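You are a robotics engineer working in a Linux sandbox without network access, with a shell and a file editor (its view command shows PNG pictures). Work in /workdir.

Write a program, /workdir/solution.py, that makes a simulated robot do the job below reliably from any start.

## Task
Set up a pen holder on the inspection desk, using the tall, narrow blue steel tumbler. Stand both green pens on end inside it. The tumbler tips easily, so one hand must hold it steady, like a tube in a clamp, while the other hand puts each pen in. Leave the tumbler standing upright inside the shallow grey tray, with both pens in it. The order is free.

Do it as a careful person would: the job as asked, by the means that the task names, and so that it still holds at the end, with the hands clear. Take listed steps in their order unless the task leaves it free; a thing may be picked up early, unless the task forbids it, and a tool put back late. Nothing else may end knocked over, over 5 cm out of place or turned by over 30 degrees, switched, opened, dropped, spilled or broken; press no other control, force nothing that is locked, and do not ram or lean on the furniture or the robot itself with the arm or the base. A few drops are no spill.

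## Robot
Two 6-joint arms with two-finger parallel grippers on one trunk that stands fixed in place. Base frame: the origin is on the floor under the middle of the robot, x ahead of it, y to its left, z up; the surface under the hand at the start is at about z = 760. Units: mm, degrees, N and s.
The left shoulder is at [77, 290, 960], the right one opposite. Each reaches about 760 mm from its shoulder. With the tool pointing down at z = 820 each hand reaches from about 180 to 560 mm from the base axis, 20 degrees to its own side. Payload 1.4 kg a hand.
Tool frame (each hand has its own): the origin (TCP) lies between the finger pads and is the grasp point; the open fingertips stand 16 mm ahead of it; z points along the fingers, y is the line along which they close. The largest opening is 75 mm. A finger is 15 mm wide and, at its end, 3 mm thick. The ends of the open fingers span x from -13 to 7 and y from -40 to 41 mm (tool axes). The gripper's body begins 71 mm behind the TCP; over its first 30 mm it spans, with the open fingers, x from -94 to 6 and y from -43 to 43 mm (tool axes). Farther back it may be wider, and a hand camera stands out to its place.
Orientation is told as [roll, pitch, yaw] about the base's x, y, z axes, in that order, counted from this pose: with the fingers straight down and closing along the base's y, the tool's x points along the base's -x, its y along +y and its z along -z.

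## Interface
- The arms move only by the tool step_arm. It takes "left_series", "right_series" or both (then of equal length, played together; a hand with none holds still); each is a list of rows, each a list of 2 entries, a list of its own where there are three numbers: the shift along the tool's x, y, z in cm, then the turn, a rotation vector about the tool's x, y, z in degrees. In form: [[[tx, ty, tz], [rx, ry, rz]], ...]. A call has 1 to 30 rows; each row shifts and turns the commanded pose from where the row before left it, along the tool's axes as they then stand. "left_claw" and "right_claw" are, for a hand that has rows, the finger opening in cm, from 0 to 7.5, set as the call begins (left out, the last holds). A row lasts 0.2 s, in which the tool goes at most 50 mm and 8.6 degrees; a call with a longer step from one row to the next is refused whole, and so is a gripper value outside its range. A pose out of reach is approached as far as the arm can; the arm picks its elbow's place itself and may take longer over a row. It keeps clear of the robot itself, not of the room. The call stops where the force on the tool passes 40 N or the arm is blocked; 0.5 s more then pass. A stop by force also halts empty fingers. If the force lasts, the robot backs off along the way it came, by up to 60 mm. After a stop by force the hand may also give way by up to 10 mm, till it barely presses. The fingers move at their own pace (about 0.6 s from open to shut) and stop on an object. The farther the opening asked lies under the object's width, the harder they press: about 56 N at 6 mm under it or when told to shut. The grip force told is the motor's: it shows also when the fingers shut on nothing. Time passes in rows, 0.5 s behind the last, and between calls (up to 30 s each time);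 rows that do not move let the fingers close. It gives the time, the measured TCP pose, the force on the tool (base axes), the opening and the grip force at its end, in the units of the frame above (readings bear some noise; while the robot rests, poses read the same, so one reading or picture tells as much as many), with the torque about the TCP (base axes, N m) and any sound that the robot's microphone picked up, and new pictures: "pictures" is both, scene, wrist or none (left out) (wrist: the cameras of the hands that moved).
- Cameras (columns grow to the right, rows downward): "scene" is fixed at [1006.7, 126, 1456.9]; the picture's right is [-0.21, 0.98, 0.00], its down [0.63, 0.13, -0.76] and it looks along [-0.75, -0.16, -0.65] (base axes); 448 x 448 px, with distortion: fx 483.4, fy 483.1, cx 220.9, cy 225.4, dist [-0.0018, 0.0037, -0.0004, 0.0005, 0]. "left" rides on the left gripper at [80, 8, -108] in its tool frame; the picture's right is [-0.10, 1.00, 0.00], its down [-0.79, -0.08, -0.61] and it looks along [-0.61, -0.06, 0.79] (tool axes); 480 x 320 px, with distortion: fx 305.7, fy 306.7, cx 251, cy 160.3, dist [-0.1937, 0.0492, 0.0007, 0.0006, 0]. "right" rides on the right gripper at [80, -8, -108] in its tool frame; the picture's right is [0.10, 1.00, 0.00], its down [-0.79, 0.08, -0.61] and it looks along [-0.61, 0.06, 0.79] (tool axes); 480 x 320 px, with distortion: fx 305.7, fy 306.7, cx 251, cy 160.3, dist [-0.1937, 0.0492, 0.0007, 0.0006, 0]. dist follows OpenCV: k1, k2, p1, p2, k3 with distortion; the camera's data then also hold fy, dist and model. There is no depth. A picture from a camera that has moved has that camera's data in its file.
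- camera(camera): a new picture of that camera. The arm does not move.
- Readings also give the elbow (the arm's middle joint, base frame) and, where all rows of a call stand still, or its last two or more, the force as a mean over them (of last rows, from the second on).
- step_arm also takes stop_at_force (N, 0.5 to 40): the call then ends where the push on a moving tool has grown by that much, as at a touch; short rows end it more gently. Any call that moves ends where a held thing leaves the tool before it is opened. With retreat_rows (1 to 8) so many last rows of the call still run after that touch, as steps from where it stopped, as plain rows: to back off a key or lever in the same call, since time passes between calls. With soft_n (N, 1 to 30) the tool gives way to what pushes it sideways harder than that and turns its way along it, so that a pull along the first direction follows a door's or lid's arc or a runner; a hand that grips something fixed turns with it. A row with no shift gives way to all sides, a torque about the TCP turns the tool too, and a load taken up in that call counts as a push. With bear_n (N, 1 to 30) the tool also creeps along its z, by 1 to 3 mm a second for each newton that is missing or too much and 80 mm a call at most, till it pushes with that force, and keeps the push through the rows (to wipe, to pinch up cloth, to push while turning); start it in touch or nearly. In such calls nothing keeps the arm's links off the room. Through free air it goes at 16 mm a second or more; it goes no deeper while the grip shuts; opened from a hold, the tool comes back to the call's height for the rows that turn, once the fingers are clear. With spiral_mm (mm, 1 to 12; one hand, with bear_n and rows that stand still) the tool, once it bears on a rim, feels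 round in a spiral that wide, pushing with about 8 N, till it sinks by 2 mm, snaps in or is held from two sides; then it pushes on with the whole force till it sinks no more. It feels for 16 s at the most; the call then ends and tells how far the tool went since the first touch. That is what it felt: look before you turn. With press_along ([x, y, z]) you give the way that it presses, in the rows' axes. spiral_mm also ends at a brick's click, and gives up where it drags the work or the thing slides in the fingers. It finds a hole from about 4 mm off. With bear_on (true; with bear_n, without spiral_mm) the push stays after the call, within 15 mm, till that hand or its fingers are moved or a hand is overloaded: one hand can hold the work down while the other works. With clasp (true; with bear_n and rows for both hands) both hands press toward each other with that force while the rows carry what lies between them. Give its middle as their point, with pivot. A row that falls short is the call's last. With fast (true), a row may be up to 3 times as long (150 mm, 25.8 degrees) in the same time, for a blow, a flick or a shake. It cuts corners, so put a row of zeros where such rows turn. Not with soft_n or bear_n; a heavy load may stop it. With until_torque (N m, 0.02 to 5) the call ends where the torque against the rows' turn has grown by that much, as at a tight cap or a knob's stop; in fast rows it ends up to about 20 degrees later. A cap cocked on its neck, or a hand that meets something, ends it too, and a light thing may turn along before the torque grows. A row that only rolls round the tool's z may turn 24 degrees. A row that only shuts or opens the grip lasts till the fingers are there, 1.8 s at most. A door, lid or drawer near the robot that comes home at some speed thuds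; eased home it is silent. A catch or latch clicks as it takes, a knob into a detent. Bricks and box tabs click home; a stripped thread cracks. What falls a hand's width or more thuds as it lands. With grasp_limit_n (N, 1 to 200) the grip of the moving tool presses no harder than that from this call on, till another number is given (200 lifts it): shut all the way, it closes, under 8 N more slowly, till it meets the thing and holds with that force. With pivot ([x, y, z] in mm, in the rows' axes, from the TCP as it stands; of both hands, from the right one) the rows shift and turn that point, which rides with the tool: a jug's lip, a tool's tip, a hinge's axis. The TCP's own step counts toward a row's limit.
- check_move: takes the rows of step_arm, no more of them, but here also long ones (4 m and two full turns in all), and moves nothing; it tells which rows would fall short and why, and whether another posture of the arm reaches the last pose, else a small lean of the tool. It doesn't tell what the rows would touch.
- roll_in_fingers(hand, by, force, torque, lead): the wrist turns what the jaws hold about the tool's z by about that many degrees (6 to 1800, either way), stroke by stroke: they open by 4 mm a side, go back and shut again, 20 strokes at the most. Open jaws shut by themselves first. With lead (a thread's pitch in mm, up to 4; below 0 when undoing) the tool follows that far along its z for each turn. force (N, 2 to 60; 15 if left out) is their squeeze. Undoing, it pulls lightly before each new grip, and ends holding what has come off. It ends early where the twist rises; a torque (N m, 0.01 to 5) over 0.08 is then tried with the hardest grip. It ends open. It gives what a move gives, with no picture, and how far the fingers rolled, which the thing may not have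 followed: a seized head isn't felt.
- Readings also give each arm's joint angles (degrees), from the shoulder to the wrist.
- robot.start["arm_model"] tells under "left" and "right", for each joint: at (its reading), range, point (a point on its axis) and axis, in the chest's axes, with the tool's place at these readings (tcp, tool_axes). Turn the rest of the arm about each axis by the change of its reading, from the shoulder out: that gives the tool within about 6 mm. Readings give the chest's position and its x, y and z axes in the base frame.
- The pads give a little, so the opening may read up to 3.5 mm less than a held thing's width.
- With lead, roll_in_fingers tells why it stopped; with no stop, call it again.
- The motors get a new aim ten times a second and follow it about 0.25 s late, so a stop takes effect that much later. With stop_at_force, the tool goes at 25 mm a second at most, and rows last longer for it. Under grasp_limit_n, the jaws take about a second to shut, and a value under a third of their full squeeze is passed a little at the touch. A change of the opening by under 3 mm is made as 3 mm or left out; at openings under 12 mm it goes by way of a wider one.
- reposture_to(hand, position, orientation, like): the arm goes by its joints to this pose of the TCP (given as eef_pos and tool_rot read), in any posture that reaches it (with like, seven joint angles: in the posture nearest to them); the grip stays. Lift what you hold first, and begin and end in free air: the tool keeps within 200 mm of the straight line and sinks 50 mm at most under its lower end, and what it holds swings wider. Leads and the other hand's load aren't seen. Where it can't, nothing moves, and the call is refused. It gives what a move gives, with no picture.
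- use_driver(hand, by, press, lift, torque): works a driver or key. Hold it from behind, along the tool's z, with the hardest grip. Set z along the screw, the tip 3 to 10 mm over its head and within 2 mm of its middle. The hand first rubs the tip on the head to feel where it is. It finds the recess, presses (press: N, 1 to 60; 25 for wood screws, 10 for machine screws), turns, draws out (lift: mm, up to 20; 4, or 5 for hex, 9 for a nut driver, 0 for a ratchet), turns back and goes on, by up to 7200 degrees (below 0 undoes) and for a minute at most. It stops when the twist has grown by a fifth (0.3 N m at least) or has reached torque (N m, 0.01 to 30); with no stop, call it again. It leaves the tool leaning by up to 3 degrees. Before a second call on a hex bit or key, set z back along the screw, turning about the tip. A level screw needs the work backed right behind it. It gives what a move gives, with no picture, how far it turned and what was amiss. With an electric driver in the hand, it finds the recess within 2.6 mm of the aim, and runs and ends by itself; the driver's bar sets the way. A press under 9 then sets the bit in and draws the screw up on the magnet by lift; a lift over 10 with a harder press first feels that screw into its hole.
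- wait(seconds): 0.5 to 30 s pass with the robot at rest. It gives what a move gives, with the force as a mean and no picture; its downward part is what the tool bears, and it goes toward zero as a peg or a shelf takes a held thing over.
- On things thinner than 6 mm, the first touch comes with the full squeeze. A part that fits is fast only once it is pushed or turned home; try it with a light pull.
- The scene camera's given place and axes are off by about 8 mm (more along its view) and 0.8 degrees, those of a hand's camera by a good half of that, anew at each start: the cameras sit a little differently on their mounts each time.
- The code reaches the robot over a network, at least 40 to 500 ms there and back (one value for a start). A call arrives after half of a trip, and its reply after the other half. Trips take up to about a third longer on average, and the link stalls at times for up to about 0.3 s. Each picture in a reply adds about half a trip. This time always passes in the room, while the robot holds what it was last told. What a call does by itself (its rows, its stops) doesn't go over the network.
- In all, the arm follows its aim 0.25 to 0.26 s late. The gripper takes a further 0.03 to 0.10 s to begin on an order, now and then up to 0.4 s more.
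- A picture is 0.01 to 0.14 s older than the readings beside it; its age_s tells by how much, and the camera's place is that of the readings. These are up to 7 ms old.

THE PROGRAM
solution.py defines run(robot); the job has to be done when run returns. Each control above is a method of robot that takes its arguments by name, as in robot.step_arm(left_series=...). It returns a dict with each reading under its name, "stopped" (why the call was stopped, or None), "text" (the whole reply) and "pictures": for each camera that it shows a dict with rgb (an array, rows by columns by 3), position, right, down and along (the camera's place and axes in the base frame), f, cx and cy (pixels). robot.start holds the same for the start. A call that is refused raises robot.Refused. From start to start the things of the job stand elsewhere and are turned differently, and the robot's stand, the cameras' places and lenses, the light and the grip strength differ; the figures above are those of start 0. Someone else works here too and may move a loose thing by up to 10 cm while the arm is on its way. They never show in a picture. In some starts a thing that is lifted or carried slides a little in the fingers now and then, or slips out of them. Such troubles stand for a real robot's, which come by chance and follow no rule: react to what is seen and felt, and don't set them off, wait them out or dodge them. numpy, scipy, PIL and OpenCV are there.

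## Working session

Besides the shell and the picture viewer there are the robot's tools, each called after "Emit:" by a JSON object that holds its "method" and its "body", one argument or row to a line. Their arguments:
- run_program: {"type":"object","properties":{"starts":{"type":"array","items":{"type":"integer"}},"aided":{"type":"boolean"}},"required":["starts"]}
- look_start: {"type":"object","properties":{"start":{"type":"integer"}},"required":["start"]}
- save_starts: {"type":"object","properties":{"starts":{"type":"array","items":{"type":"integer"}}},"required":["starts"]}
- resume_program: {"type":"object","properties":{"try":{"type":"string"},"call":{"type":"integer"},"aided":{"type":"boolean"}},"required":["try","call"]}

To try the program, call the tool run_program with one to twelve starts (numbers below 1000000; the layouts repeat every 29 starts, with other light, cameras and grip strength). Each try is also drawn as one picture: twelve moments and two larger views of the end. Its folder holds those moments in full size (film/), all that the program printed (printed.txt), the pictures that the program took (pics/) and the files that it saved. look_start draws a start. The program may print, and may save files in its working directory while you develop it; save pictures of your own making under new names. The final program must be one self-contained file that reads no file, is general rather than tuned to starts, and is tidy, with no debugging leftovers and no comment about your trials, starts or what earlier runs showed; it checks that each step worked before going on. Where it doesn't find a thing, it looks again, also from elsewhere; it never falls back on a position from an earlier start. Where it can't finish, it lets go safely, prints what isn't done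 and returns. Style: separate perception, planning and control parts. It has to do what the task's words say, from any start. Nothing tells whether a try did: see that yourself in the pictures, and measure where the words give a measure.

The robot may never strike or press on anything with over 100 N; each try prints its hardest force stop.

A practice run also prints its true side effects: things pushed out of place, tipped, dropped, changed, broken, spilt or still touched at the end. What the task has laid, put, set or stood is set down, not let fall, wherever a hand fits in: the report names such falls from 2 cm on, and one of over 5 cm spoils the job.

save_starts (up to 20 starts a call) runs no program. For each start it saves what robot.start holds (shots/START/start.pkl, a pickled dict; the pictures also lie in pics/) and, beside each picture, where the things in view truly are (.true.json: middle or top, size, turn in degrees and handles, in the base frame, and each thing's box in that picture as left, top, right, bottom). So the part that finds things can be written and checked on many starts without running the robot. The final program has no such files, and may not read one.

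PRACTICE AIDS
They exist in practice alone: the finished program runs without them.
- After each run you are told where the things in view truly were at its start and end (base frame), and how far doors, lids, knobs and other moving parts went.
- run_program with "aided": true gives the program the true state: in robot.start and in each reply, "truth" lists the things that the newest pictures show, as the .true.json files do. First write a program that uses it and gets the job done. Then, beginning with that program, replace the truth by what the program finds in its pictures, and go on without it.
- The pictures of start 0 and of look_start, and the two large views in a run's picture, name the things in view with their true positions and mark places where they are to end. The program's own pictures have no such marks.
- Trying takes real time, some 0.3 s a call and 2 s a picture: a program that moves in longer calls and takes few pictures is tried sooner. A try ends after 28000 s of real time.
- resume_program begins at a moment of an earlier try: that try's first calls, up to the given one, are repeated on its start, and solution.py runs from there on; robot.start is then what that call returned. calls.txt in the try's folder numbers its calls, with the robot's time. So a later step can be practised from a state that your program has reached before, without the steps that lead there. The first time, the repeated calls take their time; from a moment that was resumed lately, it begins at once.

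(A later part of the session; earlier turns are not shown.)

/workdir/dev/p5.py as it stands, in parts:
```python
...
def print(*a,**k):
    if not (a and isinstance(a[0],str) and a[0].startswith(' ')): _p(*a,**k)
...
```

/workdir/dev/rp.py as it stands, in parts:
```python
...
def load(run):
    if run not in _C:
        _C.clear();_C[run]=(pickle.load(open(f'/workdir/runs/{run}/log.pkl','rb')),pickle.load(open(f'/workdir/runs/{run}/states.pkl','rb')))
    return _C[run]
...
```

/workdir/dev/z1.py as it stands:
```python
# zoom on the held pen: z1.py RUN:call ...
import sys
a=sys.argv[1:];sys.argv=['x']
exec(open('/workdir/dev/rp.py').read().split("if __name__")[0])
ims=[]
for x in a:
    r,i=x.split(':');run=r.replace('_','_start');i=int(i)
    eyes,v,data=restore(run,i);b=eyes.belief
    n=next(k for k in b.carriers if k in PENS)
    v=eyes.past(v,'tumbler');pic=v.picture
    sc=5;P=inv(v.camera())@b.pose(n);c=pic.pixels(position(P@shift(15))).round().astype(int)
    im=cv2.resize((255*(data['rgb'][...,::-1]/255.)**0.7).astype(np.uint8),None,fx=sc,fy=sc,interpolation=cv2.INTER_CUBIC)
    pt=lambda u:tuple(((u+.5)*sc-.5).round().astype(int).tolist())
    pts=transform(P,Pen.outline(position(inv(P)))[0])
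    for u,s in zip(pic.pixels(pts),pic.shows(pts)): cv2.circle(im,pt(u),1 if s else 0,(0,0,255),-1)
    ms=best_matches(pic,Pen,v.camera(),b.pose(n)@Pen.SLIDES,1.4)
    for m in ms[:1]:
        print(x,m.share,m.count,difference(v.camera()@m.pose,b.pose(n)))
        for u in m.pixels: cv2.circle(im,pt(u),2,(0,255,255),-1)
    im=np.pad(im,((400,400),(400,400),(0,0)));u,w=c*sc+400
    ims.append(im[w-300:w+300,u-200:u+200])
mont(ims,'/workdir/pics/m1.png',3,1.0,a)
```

View /workdir/runs/017_start27/film.png

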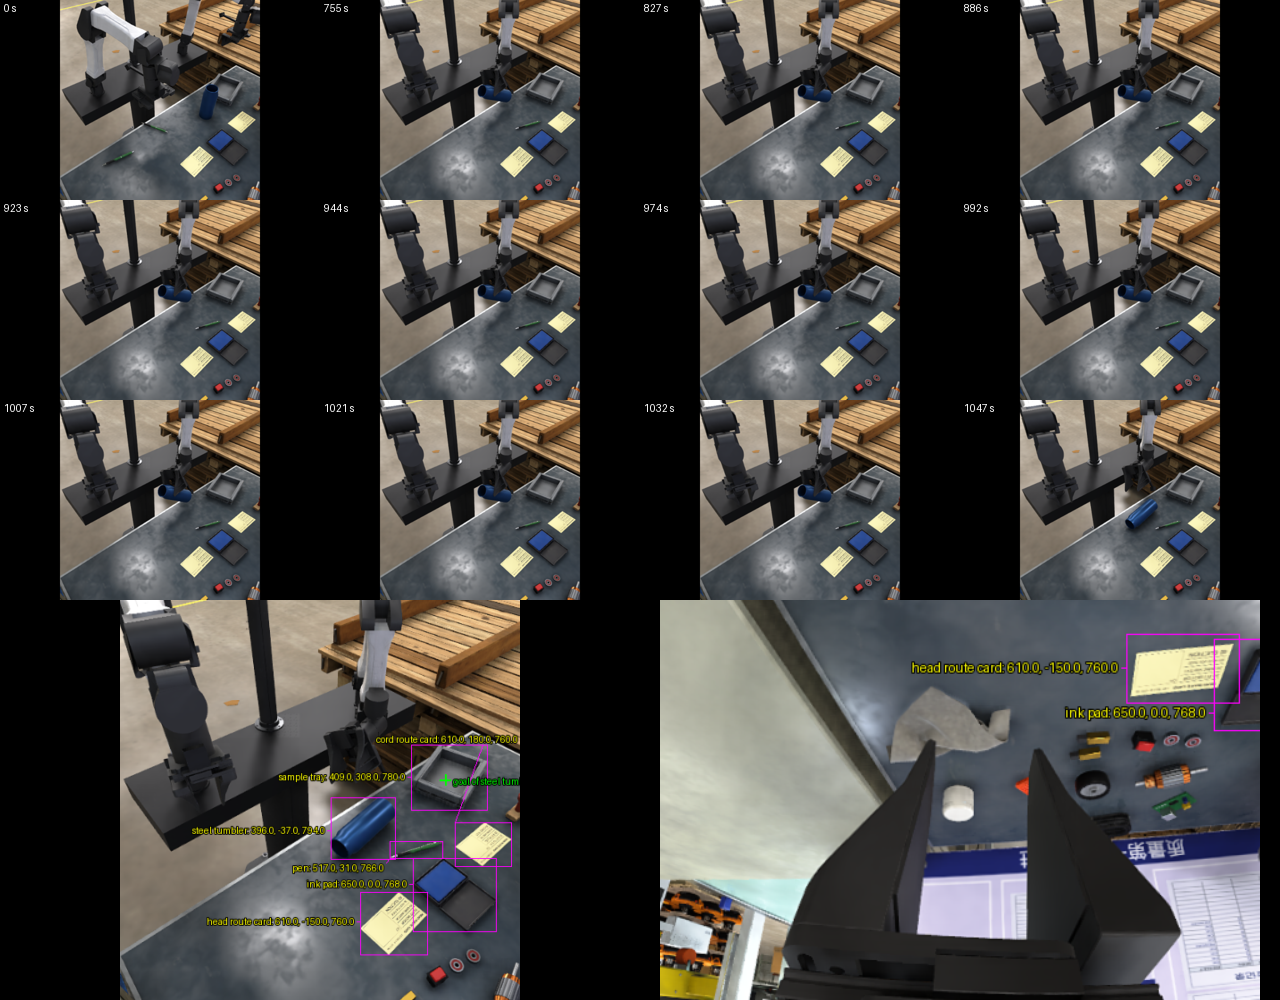

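```bash
cd /workdir; sed -n '/#76 /,/#175 /p' runs/017_start27/trace.txt | grep -v "settle\|fuse\|pointing" | sed "s/(' tray'[^)]*)//" | cut -c1-175
```

```text
    #76 r n4  t 116.0 [462.3, 68.9, 930.4] F [0.4, -1.4, 0.0] w 17.9 0.0 
    #77 camera scene ('mbler', 465, 77, 850, -155, 0) ('pen', 464, 80, 835, -112, 84) ('pen', 358, -178, 765, -155, 0) 
      gone? tray False 3.3
      carried [463.5  80.5 759.5] 0.1 grasp [  3.5   0.1 116. ]
    #78 l n6  t 118.8 [456.3, 76.8, 886.6] F [0.2, -0.5, -5.1] w 66.6 48.7 
    #79 l n6  t 120.7 [452.9, 79.4, 888.7] F [1.7, 1.8, -6.7] w 66.6 49.6 
    #80 l n5  t 122.4 [453.7, 79.5, 890.1] F [-0.9, 2.0, -6.3] w 66.6 49.8 
    #81 camera scene ('mbler', 457, 83, 853, -154, 4) ('pen', 455, 86, 838, -120, 87) ('pen', 358, -178, 765, -155, 0) 
      gone? tray False 3.3
      carried [451.2  88.  764.8] 3.5 grasp [  3.2   0.3 116.3]
    #82 l n5  t 125.0 [451.2, 81.3, 892.9] F [-0.7, 1.9, -10.1] w 66.6 50.2 
    #83 l n5  t 126.6 [453.6, 81.2, 898.7] F [1.3, 3.3, -10.5] w 66.6 49.1 
    #84 l n3  t 127.8 [454.0, 81.2, 899.7] F [1.6, 2.9, -9.7] w 66.6 49.1 
    #85 camera scene ('mbler', 457, 85, 862, -153, 5) ('pen', 454, 89, 847, -123, 89) ('pen', 358, -178, 765, -155, 0) 
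      gone? tray False 3.3
      carried [449.5  90.8 774.1] 4.5 grasp [  3.    0.5 116.7]
    #86 l n5  t 130.4 [463.4, 77.3, 907.8] F [1.3, 4.0, -7.3] w 66.6 49.1 
    #87 l n4  t 131.9 [462.8, 76.6, 908.8] F [2.4, 2.7, -6.9] w 66.6 49.3 
    #88 l n3  t 133.1 [460.7, 76.1, 908.3] F [-1.2, 3.0, -8.2] w 66.6 49.2 
    #89 camera scene ('mbler', 467, 80, 871, -155, 1) ('pen', 466, 83, 856, -111, 84) ('pen', 358, -178, 765, -155, 0) 
      gone? tray False 3.3
      carried [467.9  82.4 782.5] 1.5 grasp [  3.9   0.7 116.6]
    #90 l n4  t 135.5 [460.3, 75.7, 908.3] F [2.6, 4.0, -6.4] w 66.6 48.8 
    #91 l n4  t 136.9 [459.3, 75.1, 907.7] F [-0.2, 4.3, -6.2] w 66.6 49.0 
    #92 l n3  t 138.2 [456.3, 73.7, 906.5] F [-3.7, 4.6, -4.9] w 66.6 49.2 
    #93 camera scene ('mbler', 462, 78, 870, -156, 1) ('pen', 461, 81, 854, -114, 84) ('pen', 358, -178, 765, -155, 0) 
      gone? tray False 3.3
      carried [461.7  80.7 780.6] 0.7 grasp [  4.5   1.  116.7]
    #94 l n5  t 140.8 [456.8, 71.2, 905.5] F [-3.4, 4.5, -3.2] w 66.6 49.2 
    #95 l n4  t 142.2 [457.9, 69.0, 903.3] F [-3.4, 3.4, -1.8] w 66.6 49.1 
    #96 l n4  t 143.7 [457.5, 68.5, 901.2] F [-3.6, 3.0, -1.4] w 66.6 49.2 
    #97 camera scene ('mbler', 463, 71, 865, -157, 0) ('pen', 463, 74, 850, -113, 83) ('pen', 358, -178, 765, -155, 0) 
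      gone? tray False 3.3
    #98 l n7 {'bear_n': 3} t 146.8 [458.9, 64.4, 885.7] F [-1.09, 3.46, 1.38] w 66.6 49.0 
    #99 l n7 {'bear_n': 3} t 148.8 [459.7, 62.3, 885.5] F [-0.94, 3.78, 4.59] w 66.6 48.9 
      touched -0.4158129567194919
    #100 camera scene ('mbler', 467, 64, 851, -158, 1) ('pen', 466, 67, 836, -111, 82) ('pen', 358, -178, 765, -155, 0) 
      gone? tray False 3.2
  fetch relay pen 1 -25.997705290645275 {'pen 1': (array([ 377.2, -169. ,  765.2]), -154)}
    #101 r n15 {'right_claw': 3.6} t 153.7 [351.4, -171.8, 812.0] F [2.2, 0.1, -1.2] w 35.9 0.1 
    #102 r n4  t 155.1 [353.2, -183.3, 829.0] F [-0.8, 1.1, -2.0] w 35.9 0.1 
    #103 camera right ('mbler', 453, 85, 845, -172, 62) ('pen', 358, -178, 765, -155, 0) 
      offset 55.0 [ 3.3 -5.3 -4.  -0.  -1.1  0.9]
    #104 r n5  t 157.1 [363.6, -184.9, 807.2] F [-0.3, 0.9, 1.3] w 35.9 0.1 
    #105 r n3  t 158.4 [358.8, -186.7, 796.6] F [-0.8, 0.7, 2.0] w 35.9 0.0 
    #106 camera right ('mbler', 453, 85, 845, -172, 62) ('pen', 358, -178, 765, -155, 0) 
      offset 20 [ 0.7  0.4 -0.9  0.2  0.5 -0.4]
    #107 r n3  t 159.9 [357.5, -187.2, 785.5] F [-2.2, -0.3, 1.7] w 35.9 0.1 
    #108 r n3  t 161.2 [357.7, -186.9, 784.2] F [-1.7, 0.0, 1.1] w 35.9 0.0 
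    #109 r n3  t 162.4 [357.7, -186.9, 784.2] F [-2.0, -0.9, 0.2] w 35.9 0.0 
    #110 r n7 {'bear_n': 3} t 164.5 [361.9, -185.8, 776.9] F [-0.26, -0.15, 4.03] w 35.9 0.2 
    #111 r n7 {'bear_n': 3} t 166.5 [361.8, -185.6, 776.8] F [0.48, 0.14, 6.2] w 35.9 0.0 
      touched 0.13495289028639945
    #112 camera right ('mbler', 454, 85, 845, -172, 62) ('pen', 358, -178, 765, -155, 0) 
      offset 0 [-3.1  1.1  0.   0.   0.4 -0.1]
    #113 r n7 {'bear_n': 2, 'grasp_limit_n': 22, 'right_claw': 0.0} t 170.7 [361.5, -184.4, 776.9] F [-1.05, -0.53, 5.41] w 9.0 32.2 
    #114 r n2 {'grasp_limit_n': 45.0, 'right_claw': 0.0} t 172.3 [361.6, -184.6, 776.9] F [2.45, 0.89, 5.94] w 8.8 44.5 
    #115 r n4  t 173.7 [353.4, -187.9, 787.5] F [0.2, 0.2, -1.7] w 8.8 45.0 
    #116 r n15  t 177.4 [435.8, -261.6, 799.5] F [-0.5, 0.8, -1.4] w 8.8 45.2 
    #117 r n4  t 178.8 [436.1, -261.8, 793.1] F [-1.7, 0.7, 1.7] w 8.8 45.4 
    #118 r n3  t 180.1 [431.9, -261.9, 783.9] F [-1.8, -0.1, 1.8] w 8.8 45.1 
    #119 r n7 {'bear_n': 2} t 182.1 [432.1, -262.3, 774.4] F [-0.78, -0.01, 3.6] w 8.8 44.9 
    #120 r n7 {'bear_n': 2} t 184.2 [432.2, -262.3, 774.2] F [-0.58, 0.45, 5.37] w 8.8 45.1 
      touched 0.6811311037118912
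    #121 r n4 {'right_claw': 3.6} t 185.8 [421.4, -264.1, 775.6] F [-1.04, 0.45, 7.52] w 35.5 0.0 
    #122 r n7  t 187.9 [427.6, -264.0, 824.3] F [3.8, 0.7, -2.9] w 35.9 0.1 
    #123 camera scene ('mbler', 455, 85, 846, -172, 62) ('pen', 450, 84, 819, 101, 149) ('pen', 433, -260, 765, -80, 0) 
      gone? tray False 3.2
  fetch pick pen 1 -7.2701463034984695 {'pen 1': (array([ 429.6, -235.9,  765. ]), -81)}
    #124 r n8 {'right_claw': 3.6} t 190.9 [426.9, -210.6, 839.1] F [-4.2, -3.8, 0.6] w 35.9 0.0 
    #125 r n3  t 192.1 [424.5, -210.7, 833.8] F [-2.0, -2.4, 1.0] w 35.9 0.1 
    #126 camera right ('mbler', 455, 85, 846, -172, 62) ('pen', 450, 84, 820, 101, 149) ('pen', 433, -260, 765, -80, 0) 
      offset 55.0 [-1.9 -3.2 -1.7 -0.4  1.2 -1.8]
    #127 r n5  t 194.1 [427.6, -210.4, 801.1] F [-2.0, -1.9, 1.7] w 35.9 0.0 
    #128 camera right ('mbler', 455, 85, 846, -172, 62) ('pen', 450, 84, 820, 101, 149) ('pen', 433, -260, 765, -80, 0) 
      offset 20 [-1.5 -0.5  1.4  0.2  0.2 -0.7]
    #129 r n3  t 195.7 [430.0, -211.3, 789.2] F [-0.1, -0.2, 1.9] w 35.9 0.1 
    #130 r n3  t 197.0 [427.9, -211.7, 787.1] F [-1.6, -1.9, 1.7] w 35.9 0.1 
    #131 r n7 {'bear_n': 3} t 199.0 [428.9, -211.8, 780.8] F [-2.98, -1.91, 5.12] w 35.9 0.3 
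    #132 r n7 {'bear_n': 3} t 201.1 [429.0, -211.9, 780.7] F [-3.16, -1.42, 6.56] w 36.0 0.8 
      touched 1.702740273809468
    #133 camera right ('mbler', 456, 87, 845, -171, 63) ('pen', 450, 85, 818, 101, 152) ('pen', 433, -260, 765, -80, 0) 
      offset 0 [-0.4  1.1  1.7  0.3 -0.2 -0.2]
    #134 r n7 {'bear_n': 2, 'grasp_limit_n': 22, 'right_claw': 0.0} t 204.8 [428.8, -213.1, 780.8] F [-2.92, -1.99, 5.33] w 11.2 20.9 
    #135 r n2 {'grasp_limit_n': 45.0, 'right_claw': 0.0} t 205.9 [429.3, -213.6, 780.8] F [-3.31, -2.29, 5.35] w 11.2 43.7 
    #136 r n6  t 207.7 [424.4, -216.8, 818.2] F [0.7, -0.1, -2.6] w 11.1 42.7 
    #137 r n23  t 213.1 [380.5, 15.4, 974.8] F [2.7, 3.3, -0.1] w 10.7 40.7 
    #138 camera right ('mbler', 456, 87, 844, -171, 63) ('pen', 451, 86, 817, 102, 152) ('pen', 386, 27, 930, -35, 91) 
      in hand right [-1.4 -1.9  1.9  0.4 -1.3 -0.5] [383.8  26.5 924.4] [   2.4   -0.1 -100. ]
    #139 camera scene ('mbler', 456, 87, 844, -171, 63) ('pen', 451, 86, 817, 102, 152) ('pen', 386, 27, 930, -35, 91) 
      in hand scene [-3.5 -1.8  1.9  0.4 -0.9 -0.5] [383.9  31.8 930.5] [   1.7    1.3 -100. ]
    #140 r n8  t 216.3 [374.6, 9.4, 1071.4] F [0.7, 0.2, -1.6] w 10.7 41.2 
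    #141 r n8  t 218.6 [446.0, 41.6, 1076.7] F [-3.6, -2.3, -2.4] w 10.7 41.4 
    #142 r n3  t 219.8 [449.5, 41.6, 1071.5] F [-2.6, -1.8, -0.5] w 10.9 41.4 
    #143 camera right ('mbler', 456, 87, 844, -171, 63) ('pen', 451, 86, 817, 102, 152) ('pen', 458, 56, 1030, 4, 98) 
      in hand right [-3.4 -2.1  3.8  0.7 -1.7 -1.1] [ 459.4   62.8 1032.9] [ 14.5   5.9 -98.8]
    #144 camera scene ('mbler', 456, 87, 844, -171, 63) ('pen', 451, 86, 817, 102, 152) ('pen', 458, 56, 1030, 3, 98) 
      in hand scene [-1.5 -2.2  1.   0.7 -1.8 -1. ] [ 456.    60.7 1032.7] [ 14.5   5.7 -98.8]
    #145 r n7  t 222.9 [456.0, 46.1, 1028.4] F [-1.5, 0.5, 1.4] w 10.5 40.8 
    #146 camera right ('mbler', 456, 87, 844, -171, 63) ('pen', 451, 86, 818, 102, 152) ('pen', 464, 60, 987, 4, 97) 
      in hand right [ 8.1 -2.9  9.1  0.1 -7.1 -0.3] [465.8  67.8 978.2] [ 20.6  11.4 -97.2]
    #147 camera scene ('mbler', 456, 87, 845, -171, 63) ('pen', 451, 86, 818, 102, 152) ('pen', 464, 60, 987, 4, 97) 
      in hand scene [ 5.3 -2.8  7.3  0.3  0.5 -0.5] [460.5  68.9 984.2] [  9.3   6.7 -99.3]
    #148 r n8  t 226.3 [472.6, 50.7, 980.0] F [-4.4, -2.2, 1.4] w 10.0 37.8 
    #149 r n4  t 227.8 [473.5, 52.3, 977.2] F [-1.6, -2.1, 4.2] w 10.0 38.0 
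Setback: the pen does not go in.
    #150 r n2  t 228.8 [473.4, 52.3, 977.1] F [-2.85, -1.27, 4.68] w 10.0 37.9 
    #151 r n12  t 231.9 [461.8, 38.3, 1078.8] F [-4.9, -3.7, -4.6] w 9.0 51.1 
    #152 camera scene ('mbler', 453, 85, 846, -171, 62) ('pen', 448, 83, 819, 101, 151) ('pen', 470, 53, 1032, -10, 93) 
      gone? tray False 3.1
      carried [468.5  67.4 759.7] 0.0 grasp [  3.2 -12.6  93. ]
    #153 l n6  t 234.7 [450.3, 60.3, 875.3] F [-0.9, -0.9, -4.9] w 66.1 46.9 
    #154 l n4  t 236.1 [449.6, 60.6, 881.2] F [0.7, -0.7, -5.1] w 66.1 46.3 
    #155 camera scene ('mbler', 453, 85, 864, -171, 62) ('pen', 448, 83, 837, 101, 151) ('pen', 471, 53, 1032, -11, 93) 
      gone? tray False 3.1
      carried [469.   67.3 778.6] 0.3 grasp [  3.2 -12.6  93. ]
    #156 l n4  t 238.4 [452.5, 59.0, 880.8] F [5.2, -0.6, -2.5] w 66.1 46.6 
    #157 l n4  t 239.9 [449.0, 58.7, 876.9] F [-0.3, 0.8, -1.0] w 66.1 46.4 
    #158 l n3  t 241.1 [448.7, 56.7, 874.4] F [-1.7, 1.4, -0.2] w 66.1 46.1 
    #159 camera scene ('mbler', 453, 83, 858, -170, 62) ('pen', 448, 81, 831, 102, 151) ('pen', 471, 53, 1032, -11, 93) 
      gone? tray False 3.1
    #160 l n7 {'bear_n': 3} t 244.1 [450.7, 55.7, 856.3] F [-0.5, 1.55, 1.25] w 66.1 47.0 
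    #161 l n7 {'bear_n': 3} t 246.1 [452.6, 54.7, 847.8] F [-0.71, 1.6, 3.01] w 66.1 46.1 
    #162 l n7 {'bear_n': 3} t 248.2 [452.7, 53.5, 845.8] F [-2.4, 1.81, 4.67] w 66.1 46.4 
      touched -17.439909676534285
    #163 r n10  t 250.9 [411.4, -33.4, 967.6] F [4.0, 1.9, 0.4] w 8.8 51.6 
    #164 camera right ('mbler', 457, 79, 831, -170, 63) ('pen', 453, 78, 804, 102, 152) ('pen', 426, -13, 927, 30, 100) 
      in hand right [ 6.6 -1.8  5.4  0.3 11.  -0.3] [405.2 -16.  917.8] [-12.6 -12.8 -98.4]
    #165 camera scene ('mbler', 457, 79, 831, -170, 63) ('pen', 453, 78, 804, 102, 152) ('pen', 426, -13, 927, 30, 100) 
      in hand scene [  1.8  -1.2  14.4  -0.1 -10.8   0.8] [418.3  -0.7 919.2] [ 13.6  15.  -97.9]
    #166 r n8  t 254.2 [394.9, -36.2, 1080.0] F [-2.0, -3.1, -2.8] w 8.8 50.4 
    #167 r n8  t 256.4 [462.9, 20.0, 1077.4] F [-4.1, -3.9, -3.9] w 8.8 51.7 
    #168 camera right ('mbler', 457, 79, 831, -170, 63) ('pen', 452, 78, 804, 101, 152) ('pen', 475, 40, 1034, 25, 97) 
      in hand right [ -5.7  -1.5  26.    0.6 -23.9   0.5] [ 478.9   65.3 1031.7] [ 25.5  24.9 -93.4]
    #169 camera scene ('mbler', 457, 79, 831, -170, 63) ('pen', 452, 78, 804, 101, 152) ('pen', 475, 40, 1034, 25, 97) 
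      in hand scene [ -2.4  -1.8  19.8   0.8 -17.5   0.5] [ 467.8   56.  1027.5] [ 15.3  15.  -97.7]
    #170 r n3  t 258.7 [463.9, 19.8, 1084.9] F [-4.1, -4.3, -4.3] w 8.8 51.5 
    #171 camera right ('mbler', 457, 79, 831, -170, 63) ('pen', 452, 78, 803, 101, 152) ('pen', 473, 37, 1039, 15, 93) 
      in hand right [ -1.9  -1.8  23.6   1.  -18.6   0.4] [ 466.1   54.3 1031.2] [ 11.8  10.9 -98.7]
    #172 camera scene ('mbler', 457, 79, 831, -170, 63) ('pen', 452, 78, 803, 101, 152) ('pen', 473, 37, 1039, 15, 93) 
      in hand scene [ -1.9  -1.8  23.3   1.  -17.3   0.3] [ 465.7   53.3 1032.2] [ 10.3   9.2 -99. ]
Setback: the pen has shifted in the fingers.
    #173 r n2  t 260.8 [463.9, 19.8, 1085.0] F [-4.52, -3.91, -3.72] w 8.8 51.2 
    #174 r n5  t 262.4 [463.9, 19.4, 1124.8] F [3.0, 2.2, 3.9] w 8.8 51.3 
    #175 camera scene ('mbler', 457, 79, 830, -170, 63) ('pen', 452, 78, 803, 101, 152) ('pen', 472, 37, 1079, 16, 94) 
```

```bash
cd /workdir; export OMP_NUM_THREADS=1 OPENBLAS_NUM_THREADS=1; python3 dev/z1.py 017_27:55 017_27:60 017_27:63
```

```text
017_27:55 1.0 17 [-0.3  9.   3.4  2.2 -2.6  0.1]
017_27:60 1.0 20 [-1.9  0.2  1.9  0.2 -0.2  0. ]
017_27:63 1.0 20 [ 1.1 -2.4  1.   0.9 -1.1  0.1]
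```

View /workdir/pics/m1.png

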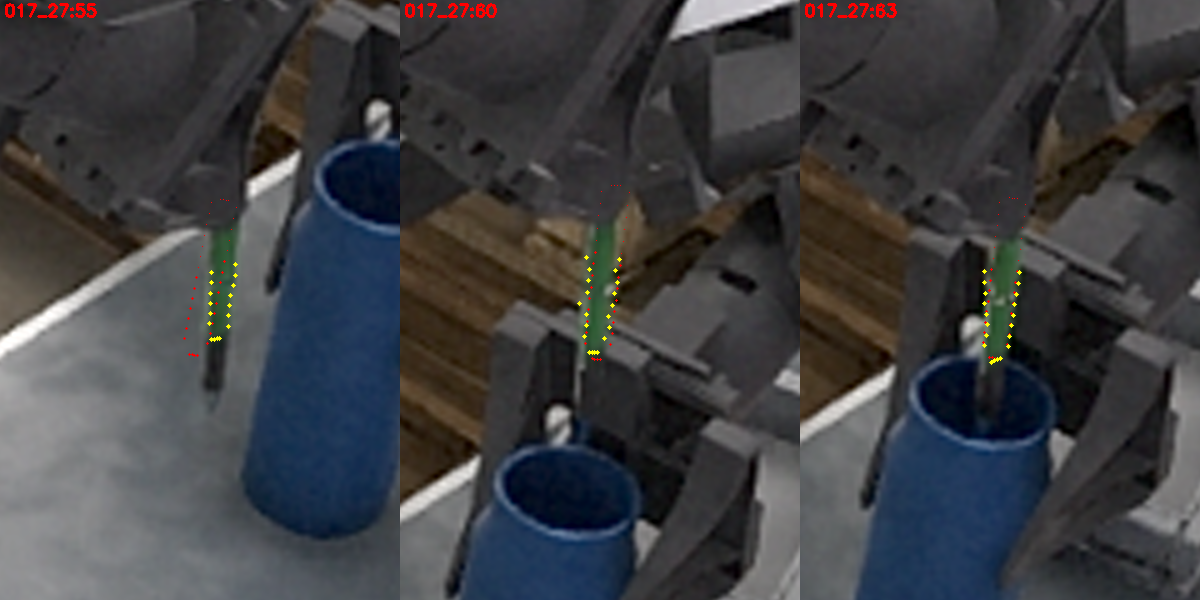

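```bash
cd /workdir; sed -n '/#76 /,/#125 /p' runs/017_start2/trace.txt | grep -v "fuse\|pointing\|gone" | sed "s/(' tray'[^)]*)//" | cut -c1-175
```

```text
    #76 camera right ('mbler', 531, 39, 851, -33, 1) ('pen', 558, -119, 765, -84, 0) ('pen', 503, -165, 764, 81, 54) 
      offset 0 [-0.9 -0.8 -1.7  0.4 -1.8  0. ]
    #77 r n7 {'bear_n': 2, 'grasp_limit_n': 22, 'right_claw': 0.0} t 126.7 [494.9, -220.1, 772.2] F [-3.75, 0.0, 5.86] w 11.1 21.0 
    #78 r n2 {'grasp_limit_n': 45.0, 'right_claw': 0.0} t 127.8 [494.9, -220.1, 772.2] F [-4.23, 0.04, 6.42] w 11.1 45.7 
    #79 r n6  t 129.7 [486.6, -221.1, 801.4] F [0.0, -0.8, -2.2] w 11.1 45.8 
    #80 r n30  t 136.4 [510.8, -56.2, 968.9] F [6.9, 2.1, 0.2] w 11.1 45.6 
    #81 r n2  t 137.5 [510.9, -53.4, 973.6] F [6.1, 0.9, 0.6] w 11.1 45.5 
    #82 camera right ('mbler', 531, 39, 851, -33, 1) ('pen', 558, -119, 765, -84, 0) ('pen', 516, -48, 909, 58, 91) 
      in hand right [-0.3 -1.7  2.4  0.7 -2.1 -1.1] [515.1 -52.3 910.7] [  -1.6   -0.5 -100. ]
    #83 camera scene ('mbler', 531, 39, 851, -33, 1) ('pen', 558, -119, 765, -84, 0) ('pen', 516, -48, 909, 59, 91) 
      in hand scene [-0.8 -1.6  4.3  0.8 -0.5 -1.2] [515.5 -50.2 909.9] [ -2.1  -3.2 -99.9]
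    #84 r n8  t 141.1 [502.3, -55.5, 1094.0] F [-0.2, 0.3, -1.7] w 11.1 45.2 
      settle [17.7 72.6 -1.1 -0.   0.5 -0.5]
    #85 r n8  t 143.3 [514.9, 15.1, 1101.3] F [-6.2, -3.2, -2.3] w 11.1 45.1 
      settle [ 4.1  2.7 -5.2 -0.6  0.6 -0.2]
    #86 r n3  t 144.6 [520.9, 18.1, 1099.0] F [-5.7, -3.0, -3.2] w 11.1 45.1 
      settle [-1.6 -0.  -2.6 -0.3  0.3 -0.1]
    #87 r n3  t 145.9 [520.9, 18.3, 1099.0] F [-1.8, -0.9, -0.1] w 11.1 45.7 
      settle [-1.6 -0.2 -2.6 -0.3  0.3 -0.1]
    #88 camera right ('mbler', 531, 39, 851, -33, 1) ('pen', 558, -119, 765, -84, 0) ('pen', 530, 33, 1036, 71, 97) 
      in hand right [-0.3 -1.6  4.   1.  -1.1 -1.5] [ 529.8   30.3 1034.9] [  4.9  14.9 -98.8]
    #89 camera scene ('mbler', 531, 39, 851, -33, 1) ('pen', 558, -119, 765, -84, 0) ('pen', 530, 33, 1036, 71, 97) 
      in hand scene [-0.8 -1.6  3.1  0.9 -2.7 -1.4] [ 529.    30.7 1036.8] [  5.4  17.6 -98.3]
      settle [  1.    4.6 -50.5  -2.4   1.1   0.1]
    #90 r n8  t 149.3 [520.9, 21.2, 1046.2] F [3.3, 0.0, 0.6] w 11.1 45.4 
      settle [ 0.6  1.5  1.7 -0.  -0.8  0.3]
    #91 camera right ('mbler', 531, 39, 851, -33, 1) ('pen', 558, -119, 765, -84, 0) ('pen', 528, 33, 982, 77, 94) 
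      in hand right [-0.5 -1.7  3.4  0.9 -2.5 -1.3] [527.7  31.6 983.2] [  2.   13.1 -99.1]
    #92 camera scene ('mbler', 531, 39, 851, -33, 1) ('pen', 558, -119, 765, -84, 0) ('pen', 528, 33, 982, 77, 94) 
      in hand scene [-0.  -1.8  2.8  0.9 -2.1 -1.3] [527.6  30.5 983. ] [  1.9  12.3 -99.2]
      settle [  4.4  17.3 -58.3 -11.9   2.4   0.4]
    #93 r n8  t 152.6 [525.3, 37.6, 988.3] F [-5.0, -2.7, -2.0] w 11.1 45.5 
      settle [ 2.1  2.1 -0.  -0.3  0.6  0.1]
    #94 camera right ('mbler', 531, 39, 851, -33, 1) ('pen', 558, -119, 765, -84, 0) ('pen', 531, 37, 921, -87, 89) 
      settle [  4.2   9.8 -15.9  -7.1   2.4   0.1]
    #95 r n5  t 154.5 [533.5, 49.4, 974.7] F [-7.3, -3.7, -2.6] w 11.1 45.5 
      settle [-1.1  0.  -1.5 -0.   0.1 -0. ]
      settle [-1.1  0.  -1.5 -0.   0.1 -0. ]
    #96 r n3  t 155.8 [531.1, 48.3, 960.1] F [5.5, 2.5, 1.6] w 11.1 45.4 
      settle [ 1.2  1.1 12.7  0.8 -1.3 -0.1]
      settle [ 1.2  1.1 12.7  0.8 -1.3 -0.1]
    #97 r n4  t 157.2 [534.6, 50.2, 987.0] F [-3.4, -2.2, 0.9] w 11.1 45.5 
      settle [ -2.3  -0.7 -13.4  -0.4   1.4   0.1]
Setback: the pen does not go in.
    #98 r n2  t 158.3 [534.5, 50.3, 987.0] F [-4.88, -2.76, -1.39] w 11.1 45.2 
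    #99 r n3  t 159.6 [534.5, 50.3, 987.0] F [-4.4, -2.71, -1.19] w 11.1 45.4 
    #100 camera scene ('mbler', 531, 39, 851, -33, 1) ('pen', 558, -119, 765, -84, 0) ('pen', 538, 42, 918, -94, 86) 
      carried [534.7  37.1 761.7] 1.1 grasp [  6.1  -4.4 114.6]
      settle [ 0.  -0.  16.3  0.  -0.  -0. ]
    #101 l n6  t 162.4 [529.2, 37.7, 883.4] F [0.4, -0.6, -1.7] w 66.4 51.2 
      settle [ 0.7  0.1 15.5 -0.2 -0.2  0.2]
    #102 l n6  t 164.3 [523.2, 40.6, 884.9] F [0.2, 0.4, -5.2] w 66.4 50.5 
      settle [ 6.8 -3.  14.  -1.2 -2.6 -0.1]
    #103 l n5  t 166.0 [530.4, 39.3, 894.2] F [1.7, 0.3, -4.0] w 66.4 50.7 
      settle [-0.6 -1.5  4.7 -0.8 -0.8 -0.5]
    #104 camera scene ('mbler', 530, 41, 861, -33, 0) ('pen', 558, -119, 765, -84, 0) ('pen', 538, 42, 918, -95, 86) 
      carried [533.3  40.5 773.3] 0.2 grasp [  6.4  -4.3 114.6]
      settle [ 1.  -5.1 -3.3  0.  -0.2  0.2]
    #105 l n4  t 168.5 [531.8, 33.8, 895.0] F [3.3, -0.5, -4.2] w 66.4 50.3 
      settle [-0.4  0.5 -4.2 -0.   0.4  0.1]
    #106 l n3  t 169.7 [532.2, 34.0, 892.9] F [3.0, 0.2, -3.2] w 66.4 50.8 
      settle [-0.8  0.3 -2.2  0.1  0.6 -0.2]
    #107 camera scene ('mbler', 532, 36, 860, -32, 1) ('pen', 558, -119, 765, -84, 0) ('pen', 537, 42, 918, -96, 86) 
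    #108 l n7 {'bear_n': 3} t 172.7 [534.4, 33.0, 883.6] F [1.03, 1.05, 0.53] w 66.4 50.4 
    #109 l n7 {'bear_n': 3} t 174.8 [536.7, 32.3, 883.5] F [-1.92, 1.48, 2.56] w 66.4 50.7 
      touched 3.364228761466393
    #110 r n7  t 177.4 [481.7, -42.0, 997.8] F [1.7, 1.8, 0.8] w 9.2 44.8 
    #111 camera right ('mbler', 528, 20, 853, -36, 7) ('pen', 558, -119, 765, -84, 0) ('pen', 510, -5, 944, 56, 93) 
      in hand right [-21.9  -1.1 -15.1   1.1 -27.   -1.4] [505.2 -25.3 961.9] [ 27.2  36.2 -89.2]
    #112 camera scene ('mbler', 528, 20, 853, -36, 7) ('pen', 558, -119, 765, -84, 0) ('pen', 510, -5, 944, 56, 93) 
      in hand scene [-23.2  -0.5   2.4   0.2 -39.9  -0.9] [514.9  -6.5 956. ] [ 35.6  53.  -77. ]
Setback: the pen has shifted in the fingers.
    #113 r n2  t 179.6 [481.8, -42.2, 997.8] F [1.91, 1.96, 0.19] w 9.2 45.0 
    #114 r n12  t 182.7 [484.0, -46.0, 1127.2] F [-4.2, -1.1, -3.0] w 8.9 45.1 
    #115 camera scene ('mbler', 532, 26, 853, -35, 6) ('pen', 558, -119, 765, -84, 0) ('pen', 510, -12, 1072, 57, 90) 
      carried [539.1  35.2 760.1] 6.5 grasp [  2.8   0.4 120.2]
      settle [ 0.   0.  17.9 -0.   0.  -0. ]
    #116 l n6  t 185.6 [531.1, 27.0, 885.9] F [-1.2, -2.3, -3.3] w 66.4 50.9 
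      settle [-0.1 -2.1 17.1 -0.4 -0.6 -0.3]
    #117 l n6  t 187.5 [528.8, 29.4, 888.2] F [-0.2, -0.8, -4.9] w 66.4 50.7 
      settle [ 2.3 -4.7 14.8 -1.7 -2.2 -0.7]
    #118 l n5  t 189.1 [532.8, 27.9, 899.6] F [2.9, -0.7, -4.7] w 66.4 49.9 
      settle [-1.9 -3.1  3.3 -1.1 -0.3 -1. ]
    #119 camera scene ('mbler', 534, 31, 866, -34, 7) ('pen', 558, -119, 765, -84, 0) ('pen', 510, -12, 1072, 57, 90) 
      carried [540.5  42.  773.2] 7.3 grasp [  3.3   0.6 121.6]
      settle [11.6  3.7  6.2 -6.5  3.4  0.8]
    #120 l n7  t 191.8 [548.1, 30.2, 923.8] F [-0.2, -0.2, -0.3] w 66.4 50.3 
      settle [ -4.3   2.2 -18.6   0.6   2.   -0.3]
    #121 l n6  t 193.7 [544.9, 31.2, 904.5] F [0.1, 0.5, -0.9] w 66.4 50.3 
      settle [-0.9  1.2  0.9  0.1  0.   0.1]
    #122 camera scene ('mbler', 545, 29, 872, -33, 0) ('pen', 558, -119, 765, -84, 0) ('pen', 510, -11, 1072, 57, 90) 
      carried [545.9  29.3 777. ] 0.2 grasp [  3.3   0.4 121.7]
      settle [-1.1  2.3 -7.   0.2 -0.   0. ]
    #123 l n4  t 196.3 [543.3, 33.1, 897.7] F [-0.9, 0.4, 0.2] w 66.4 50.5 
      settle [ 0.5  0.3 -0.2  0.1 -0.5 -0.1]
    #124 camera scene ('mbler', 543, 31, 865, -33, 1) ('pen', 558, -119, 765, -84, 0) ('pen', 510, -11, 1072, 57, 90) 
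    #125 l n7 {'bear_n': 3} t 199.4 [545.2, 32.5, 882.2] F [-1.76, 0.91, 1.41] w 66.4 51.1 
```

```bash
cd /workdir; cat > dev/raw.py <<'E'
import sys,pickle,numpy as np
np.set_printoptions(precision=1,suppress=True,linewidth=200)
L=pickle.load(open(f'/workdir/runs/{sys.argv[1].replace("_","_start")}/log.pkl','rb'))
for i in map(int,sys.argv[2:]):
    n,kw,r=L[i]
    if n!='step_arm': continue
    h='left' if 'left_series' in kw else 'right'
    rows=np.array(kw[h+'_series']).reshape(-1,6)*[10,10,10,1,1,1]
    print(i,h,'sum rows',rows.sum(0),'pos',r[h+'_eef_pos'],r[h+'_tool_rot'],'q',r[h+'_joint angles'])
    print('    ',{k:v for k,v in r.items() if not k.startswith(('left_','right_','chest','text','pictures','truth')) and v is not None})
E
python3 dev/raw.py 017_2 90 93 95 96 97 98 99; python3 dev/raw.py 017_27 64 66 68 69 70 71
```

```text
90 right sum rows [45.2  3.3 23.7 -0.2  2.6  0.3] pos [520.9, 21.2, 1046.2] [-2.9, -63.7, 78.1] q [24.7, 31.8, 0.0, 67.4, 28.4, 46.6, -29.3]
     {'t': 149.3, "right joints allow a turn about the tool's z of": [150.0, -90.0]}
93 right sum rows [40.6  1.2 45.6  0.2 12.  -0.7] pos [525.3, 37.6, 988.3] [-4.0, -52.1, 78.7] q [28.7, 41.1, 0.0, 58.0, 38.6, 56.1, -34.5]
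     {'t': 152.6, "right joints allow a turn about the tool's z of": [150.0, -80.0]}
95 right sum rows [ 3.8 -2.9 19.8 -0.4  7.4  0.3] pos [533.5, 49.4, 974.7] [-2.9, -44.8, 77.7] q [30.9, 54.3, 0.0, 33.6, 55.9, 61.4, -36.0]
     {'t': 154.5, "right joints allow a turn about the tool's z of": [10.0, -80.0]}
96 right sum rows [ 1.4  1.3  0.8 -0.   0.1  0.1] pos [531.1, 48.3, 960.1] [-1.3, -43.7, 76.6] q [30.9, 54.6, 0.0, 35.7, 55.1, 61.4, -36.0]
     {'t': 155.8, "right joints allow a turn about the tool's z of": [20.0, -80.0]}
97 right sum rows [-10.3  -1.6  -8.    0.8  -1.1  -0.7] pos [534.6, 50.2, 987.0] [-4.6, -45.5, 78.7] q [31.0, 54.0, 0.0, 31.8, 56.6, 61.8, -36.0]
     {'t': 157.2, "right joints allow a turn about the tool's z of": [10.0, -80.0]}
98 right sum rows [ 0. -0.  0. -0. -0. -0.] pos [534.5, 50.3, 987.0] [-4.6, -45.5, 78.8] q [31.0, 54.0, 0.0, 31.8, 56.7, 61.8, -36.0]
     {'t': 158.3, "right joints allow a turn about the tool's z of": [10.0, -80.0]}
99 right sum rows [ 0. -0. -0. -0. -0. -0.] pos [534.5, 50.3, 987.0] [-4.6, -45.5, 78.8] q [31.0, 54.0, 0.0, 31.8, 56.7, 61.8, -36.0]
     {'t': 159.6, "right joints allow a turn about the tool's z of": [10.0, -80.0]}
64 right sum rows [35.   1.1 51.2  0.4 15.8 -0.2] pos [460.4, 66.4, 969.5] [4.4, -39.0, 75.4] q [36.8, 45.6, 0.0, 47.8, 56.9, 63.3, -32.8]
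     {'t': 101.0, "right joints allow a turn about the tool's z of": [150.0, -80.0]}
66 right sum rows [ 7.  -0.2 16.4  0.1  7.1 -0.2] pos [460.2, 70.8, 952.3] [4.1, -31.8, 76.2] q [38.6, 58.4, 0.0, 25.3, 72.5, 67.9, -34.0]
     {'t': 102.9, "right joints allow a turn about the tool's z of": [10.0, -80.0]}
68 right sum rows [ 5.2 -1.4  8.4  0.2 -0.2 -0.1] pos [459.8, 69.0, 932.5] [4.4, -30.9, 75.9] q [38.6, 55.7, 0.0, 35.0, 66.3, 68.3, -34.0]
     {'t': 104.6, "right joints allow a turn about the tool's z of": [30.0, -80.0]}
69 right sum rows [-6.5 -0.8 -7.7  0.4 -1.  -0.4] pos [463.1, 71.5, 947.9] [2.7, -32.7, 76.9] q [38.6, 54.7, 0.0, 33.9, 66.3, 68.2, -34.1]
     {'t': 106.1, "right joints allow a turn about the tool's z of": [20.0, -80.0]}
70 right sum rows [ 4.1  1.5  4.  -0.8  0.7  0.5] pos [462.0, 70.9, 945.4] [3.1, -32.3, 76.6] q [38.6, 54.9, 0.0, 33.9, 66.5, 68.2, -34.1]
     {'t': 107.4, "right joints allow a turn about the tool's z of": [30.0, -80.0]}
71 right sum rows [11.6 -0.8 19.5 -0.6  0.3  0.3] pos [461.8, 69.8, 929.9] [3.5, -32.0, 76.4] q [38.5, 53.6, 0.0, 40.0, 62.3, 68.1, -34.2]
     {'t': 109.2, "right joints allow a turn about the tool's z of": [150.0, -80.0]}
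```

```bash
cd /workdir; cat > dev/el.py <<'E'
import sys,pickle,glob,os,numpy as np
for p in sorted(q for g in sys.argv[1:] for q in glob.glob('/workdir/runs/'+g)):
    try: L=pickle.load(open(p+'/log.pkl','rb'))
    except Exception: continue
    out=[]
    for h in('right','left'):
        E=[(r[h+'_joint angles'][3],i,r[h+'_eef_pos']) for i,(n,kw,r) in enumerate(L) if n=='step_arm']
        e=min(E);out.append(f'{h} {e[0]:.0f} @{e[1]} {np.round(e[2]).astype(int).tolist()}')
    print(os.path.basename(p),*out,sep=' | ')
E
python3 dev/el.py '01[3-7]_*'
```

```text
013_start16 | right 81 @176 [366, -374, 1086] | left 79 @5 [441, -54, 926]
013_start20 | right 50 @82 [491, -78, 831] | left 69 @165 [529, -85, 875]
013_start22 | right 60 @59 [453, 11, 1092] | left 81 @1 [313, 114, 998]
013_start26 | right 63 @308 [380, -454, 826] | left 69 @4 [476, 76, 939]
013_start28 | right 37 @141 [493, 121, 1045] | left 74 @4 [496, 228, 922]
013_start4 | right 82 @67 [314, 57, 1096] | left 84 @152 [370, 385, 1088]
014_start10 | right 63 @97 [433, -9, 1089] | left 85 @181 [369, 387, 1080]
014_start26 | right 71 @70 [458, -43, 1086] | left 70 @4 [477, 77, 937]
014_start5 | right 42 @68 [529, 40, 993] | left 74 @4 [508, 168, 923]
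014_start6 | right 67 @119 [512, -88, 833] | left 82 @207 [369, 394, 1066]
015_start0 | right 69 @128 [489, -126, 841] | left 82 @221 [365, 384, 1074]
015_start11 | right 29 @89 [393, 140, 1058] | left 84 @194 [360, 380, 1076]
015_start12 | right 57 @89 [500, -88, 826] | left 81 @1 [300, 148, 1029]
015_start14 | right 78 @141 [370, -380, 1087] | left 84 @153 [366, 375, 1078]
015_start2 | right 30 @192 [534, 33, 1102] | left 75 @227 [548, 30, 939]
015_start7 | right 48 @69 [499, -49, 1083] | left 75 @4 [486, 83, 914]
015_start8 | right 60 @57 [494, -86, 1089] | left 79 @4 [484, 31, 944]
015_start9 | right 70 @65 [406, -1, 1096] | left 82 @177 [350, 383, 1067]
016_start15 | right 60 @86 [528, -72, 842] | left 84 @181 [361, 381, 1076]
016_start17 | right 40 @71 [495, -27, 1086] | left 82 @1 [257, 88, 1026]
016_start18 | right 47 @94 [555, -127, 867] | left 83 @1 [303, 138, 1012]
016_start19 | right 54 @71 [435, 62, 1104] | left 84 @202 [365, 382, 1082]
016_start21 | right 25 @33 [584, -136, 986] | left 59 @247 [381, 76, 1019]
016_start23 | right 47 @137 [457, 45, 1092] | left 82 @187 [362, 377, 1073]
016_start24 | right 73 @108 [487, -251, 834] | left 83 @181 [361, 382, 1073]
016_start25 | right 60 @67 [422, 18, 1101] | left 83 @182 [365, 380, 1077]
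016_start27 | right 36 @175 [467, 65, 1000] | left 84 @255 [364, 371, 1083]
017_start17 | right 38 @63 [501, -14, 1003] | left 82 @1 [257, 88, 1026]
017_start2 | right 32 @101 [534, 50, 987] | left 80 @260 [549, 32, 941]
017_start21 | right 52 @88 [547, -348, 831] | left 82 @4 [488, 16, 946]
017_start27 | right 25 @66 [460, 71, 952] | left 93 @4 [451, 194, 932]
```

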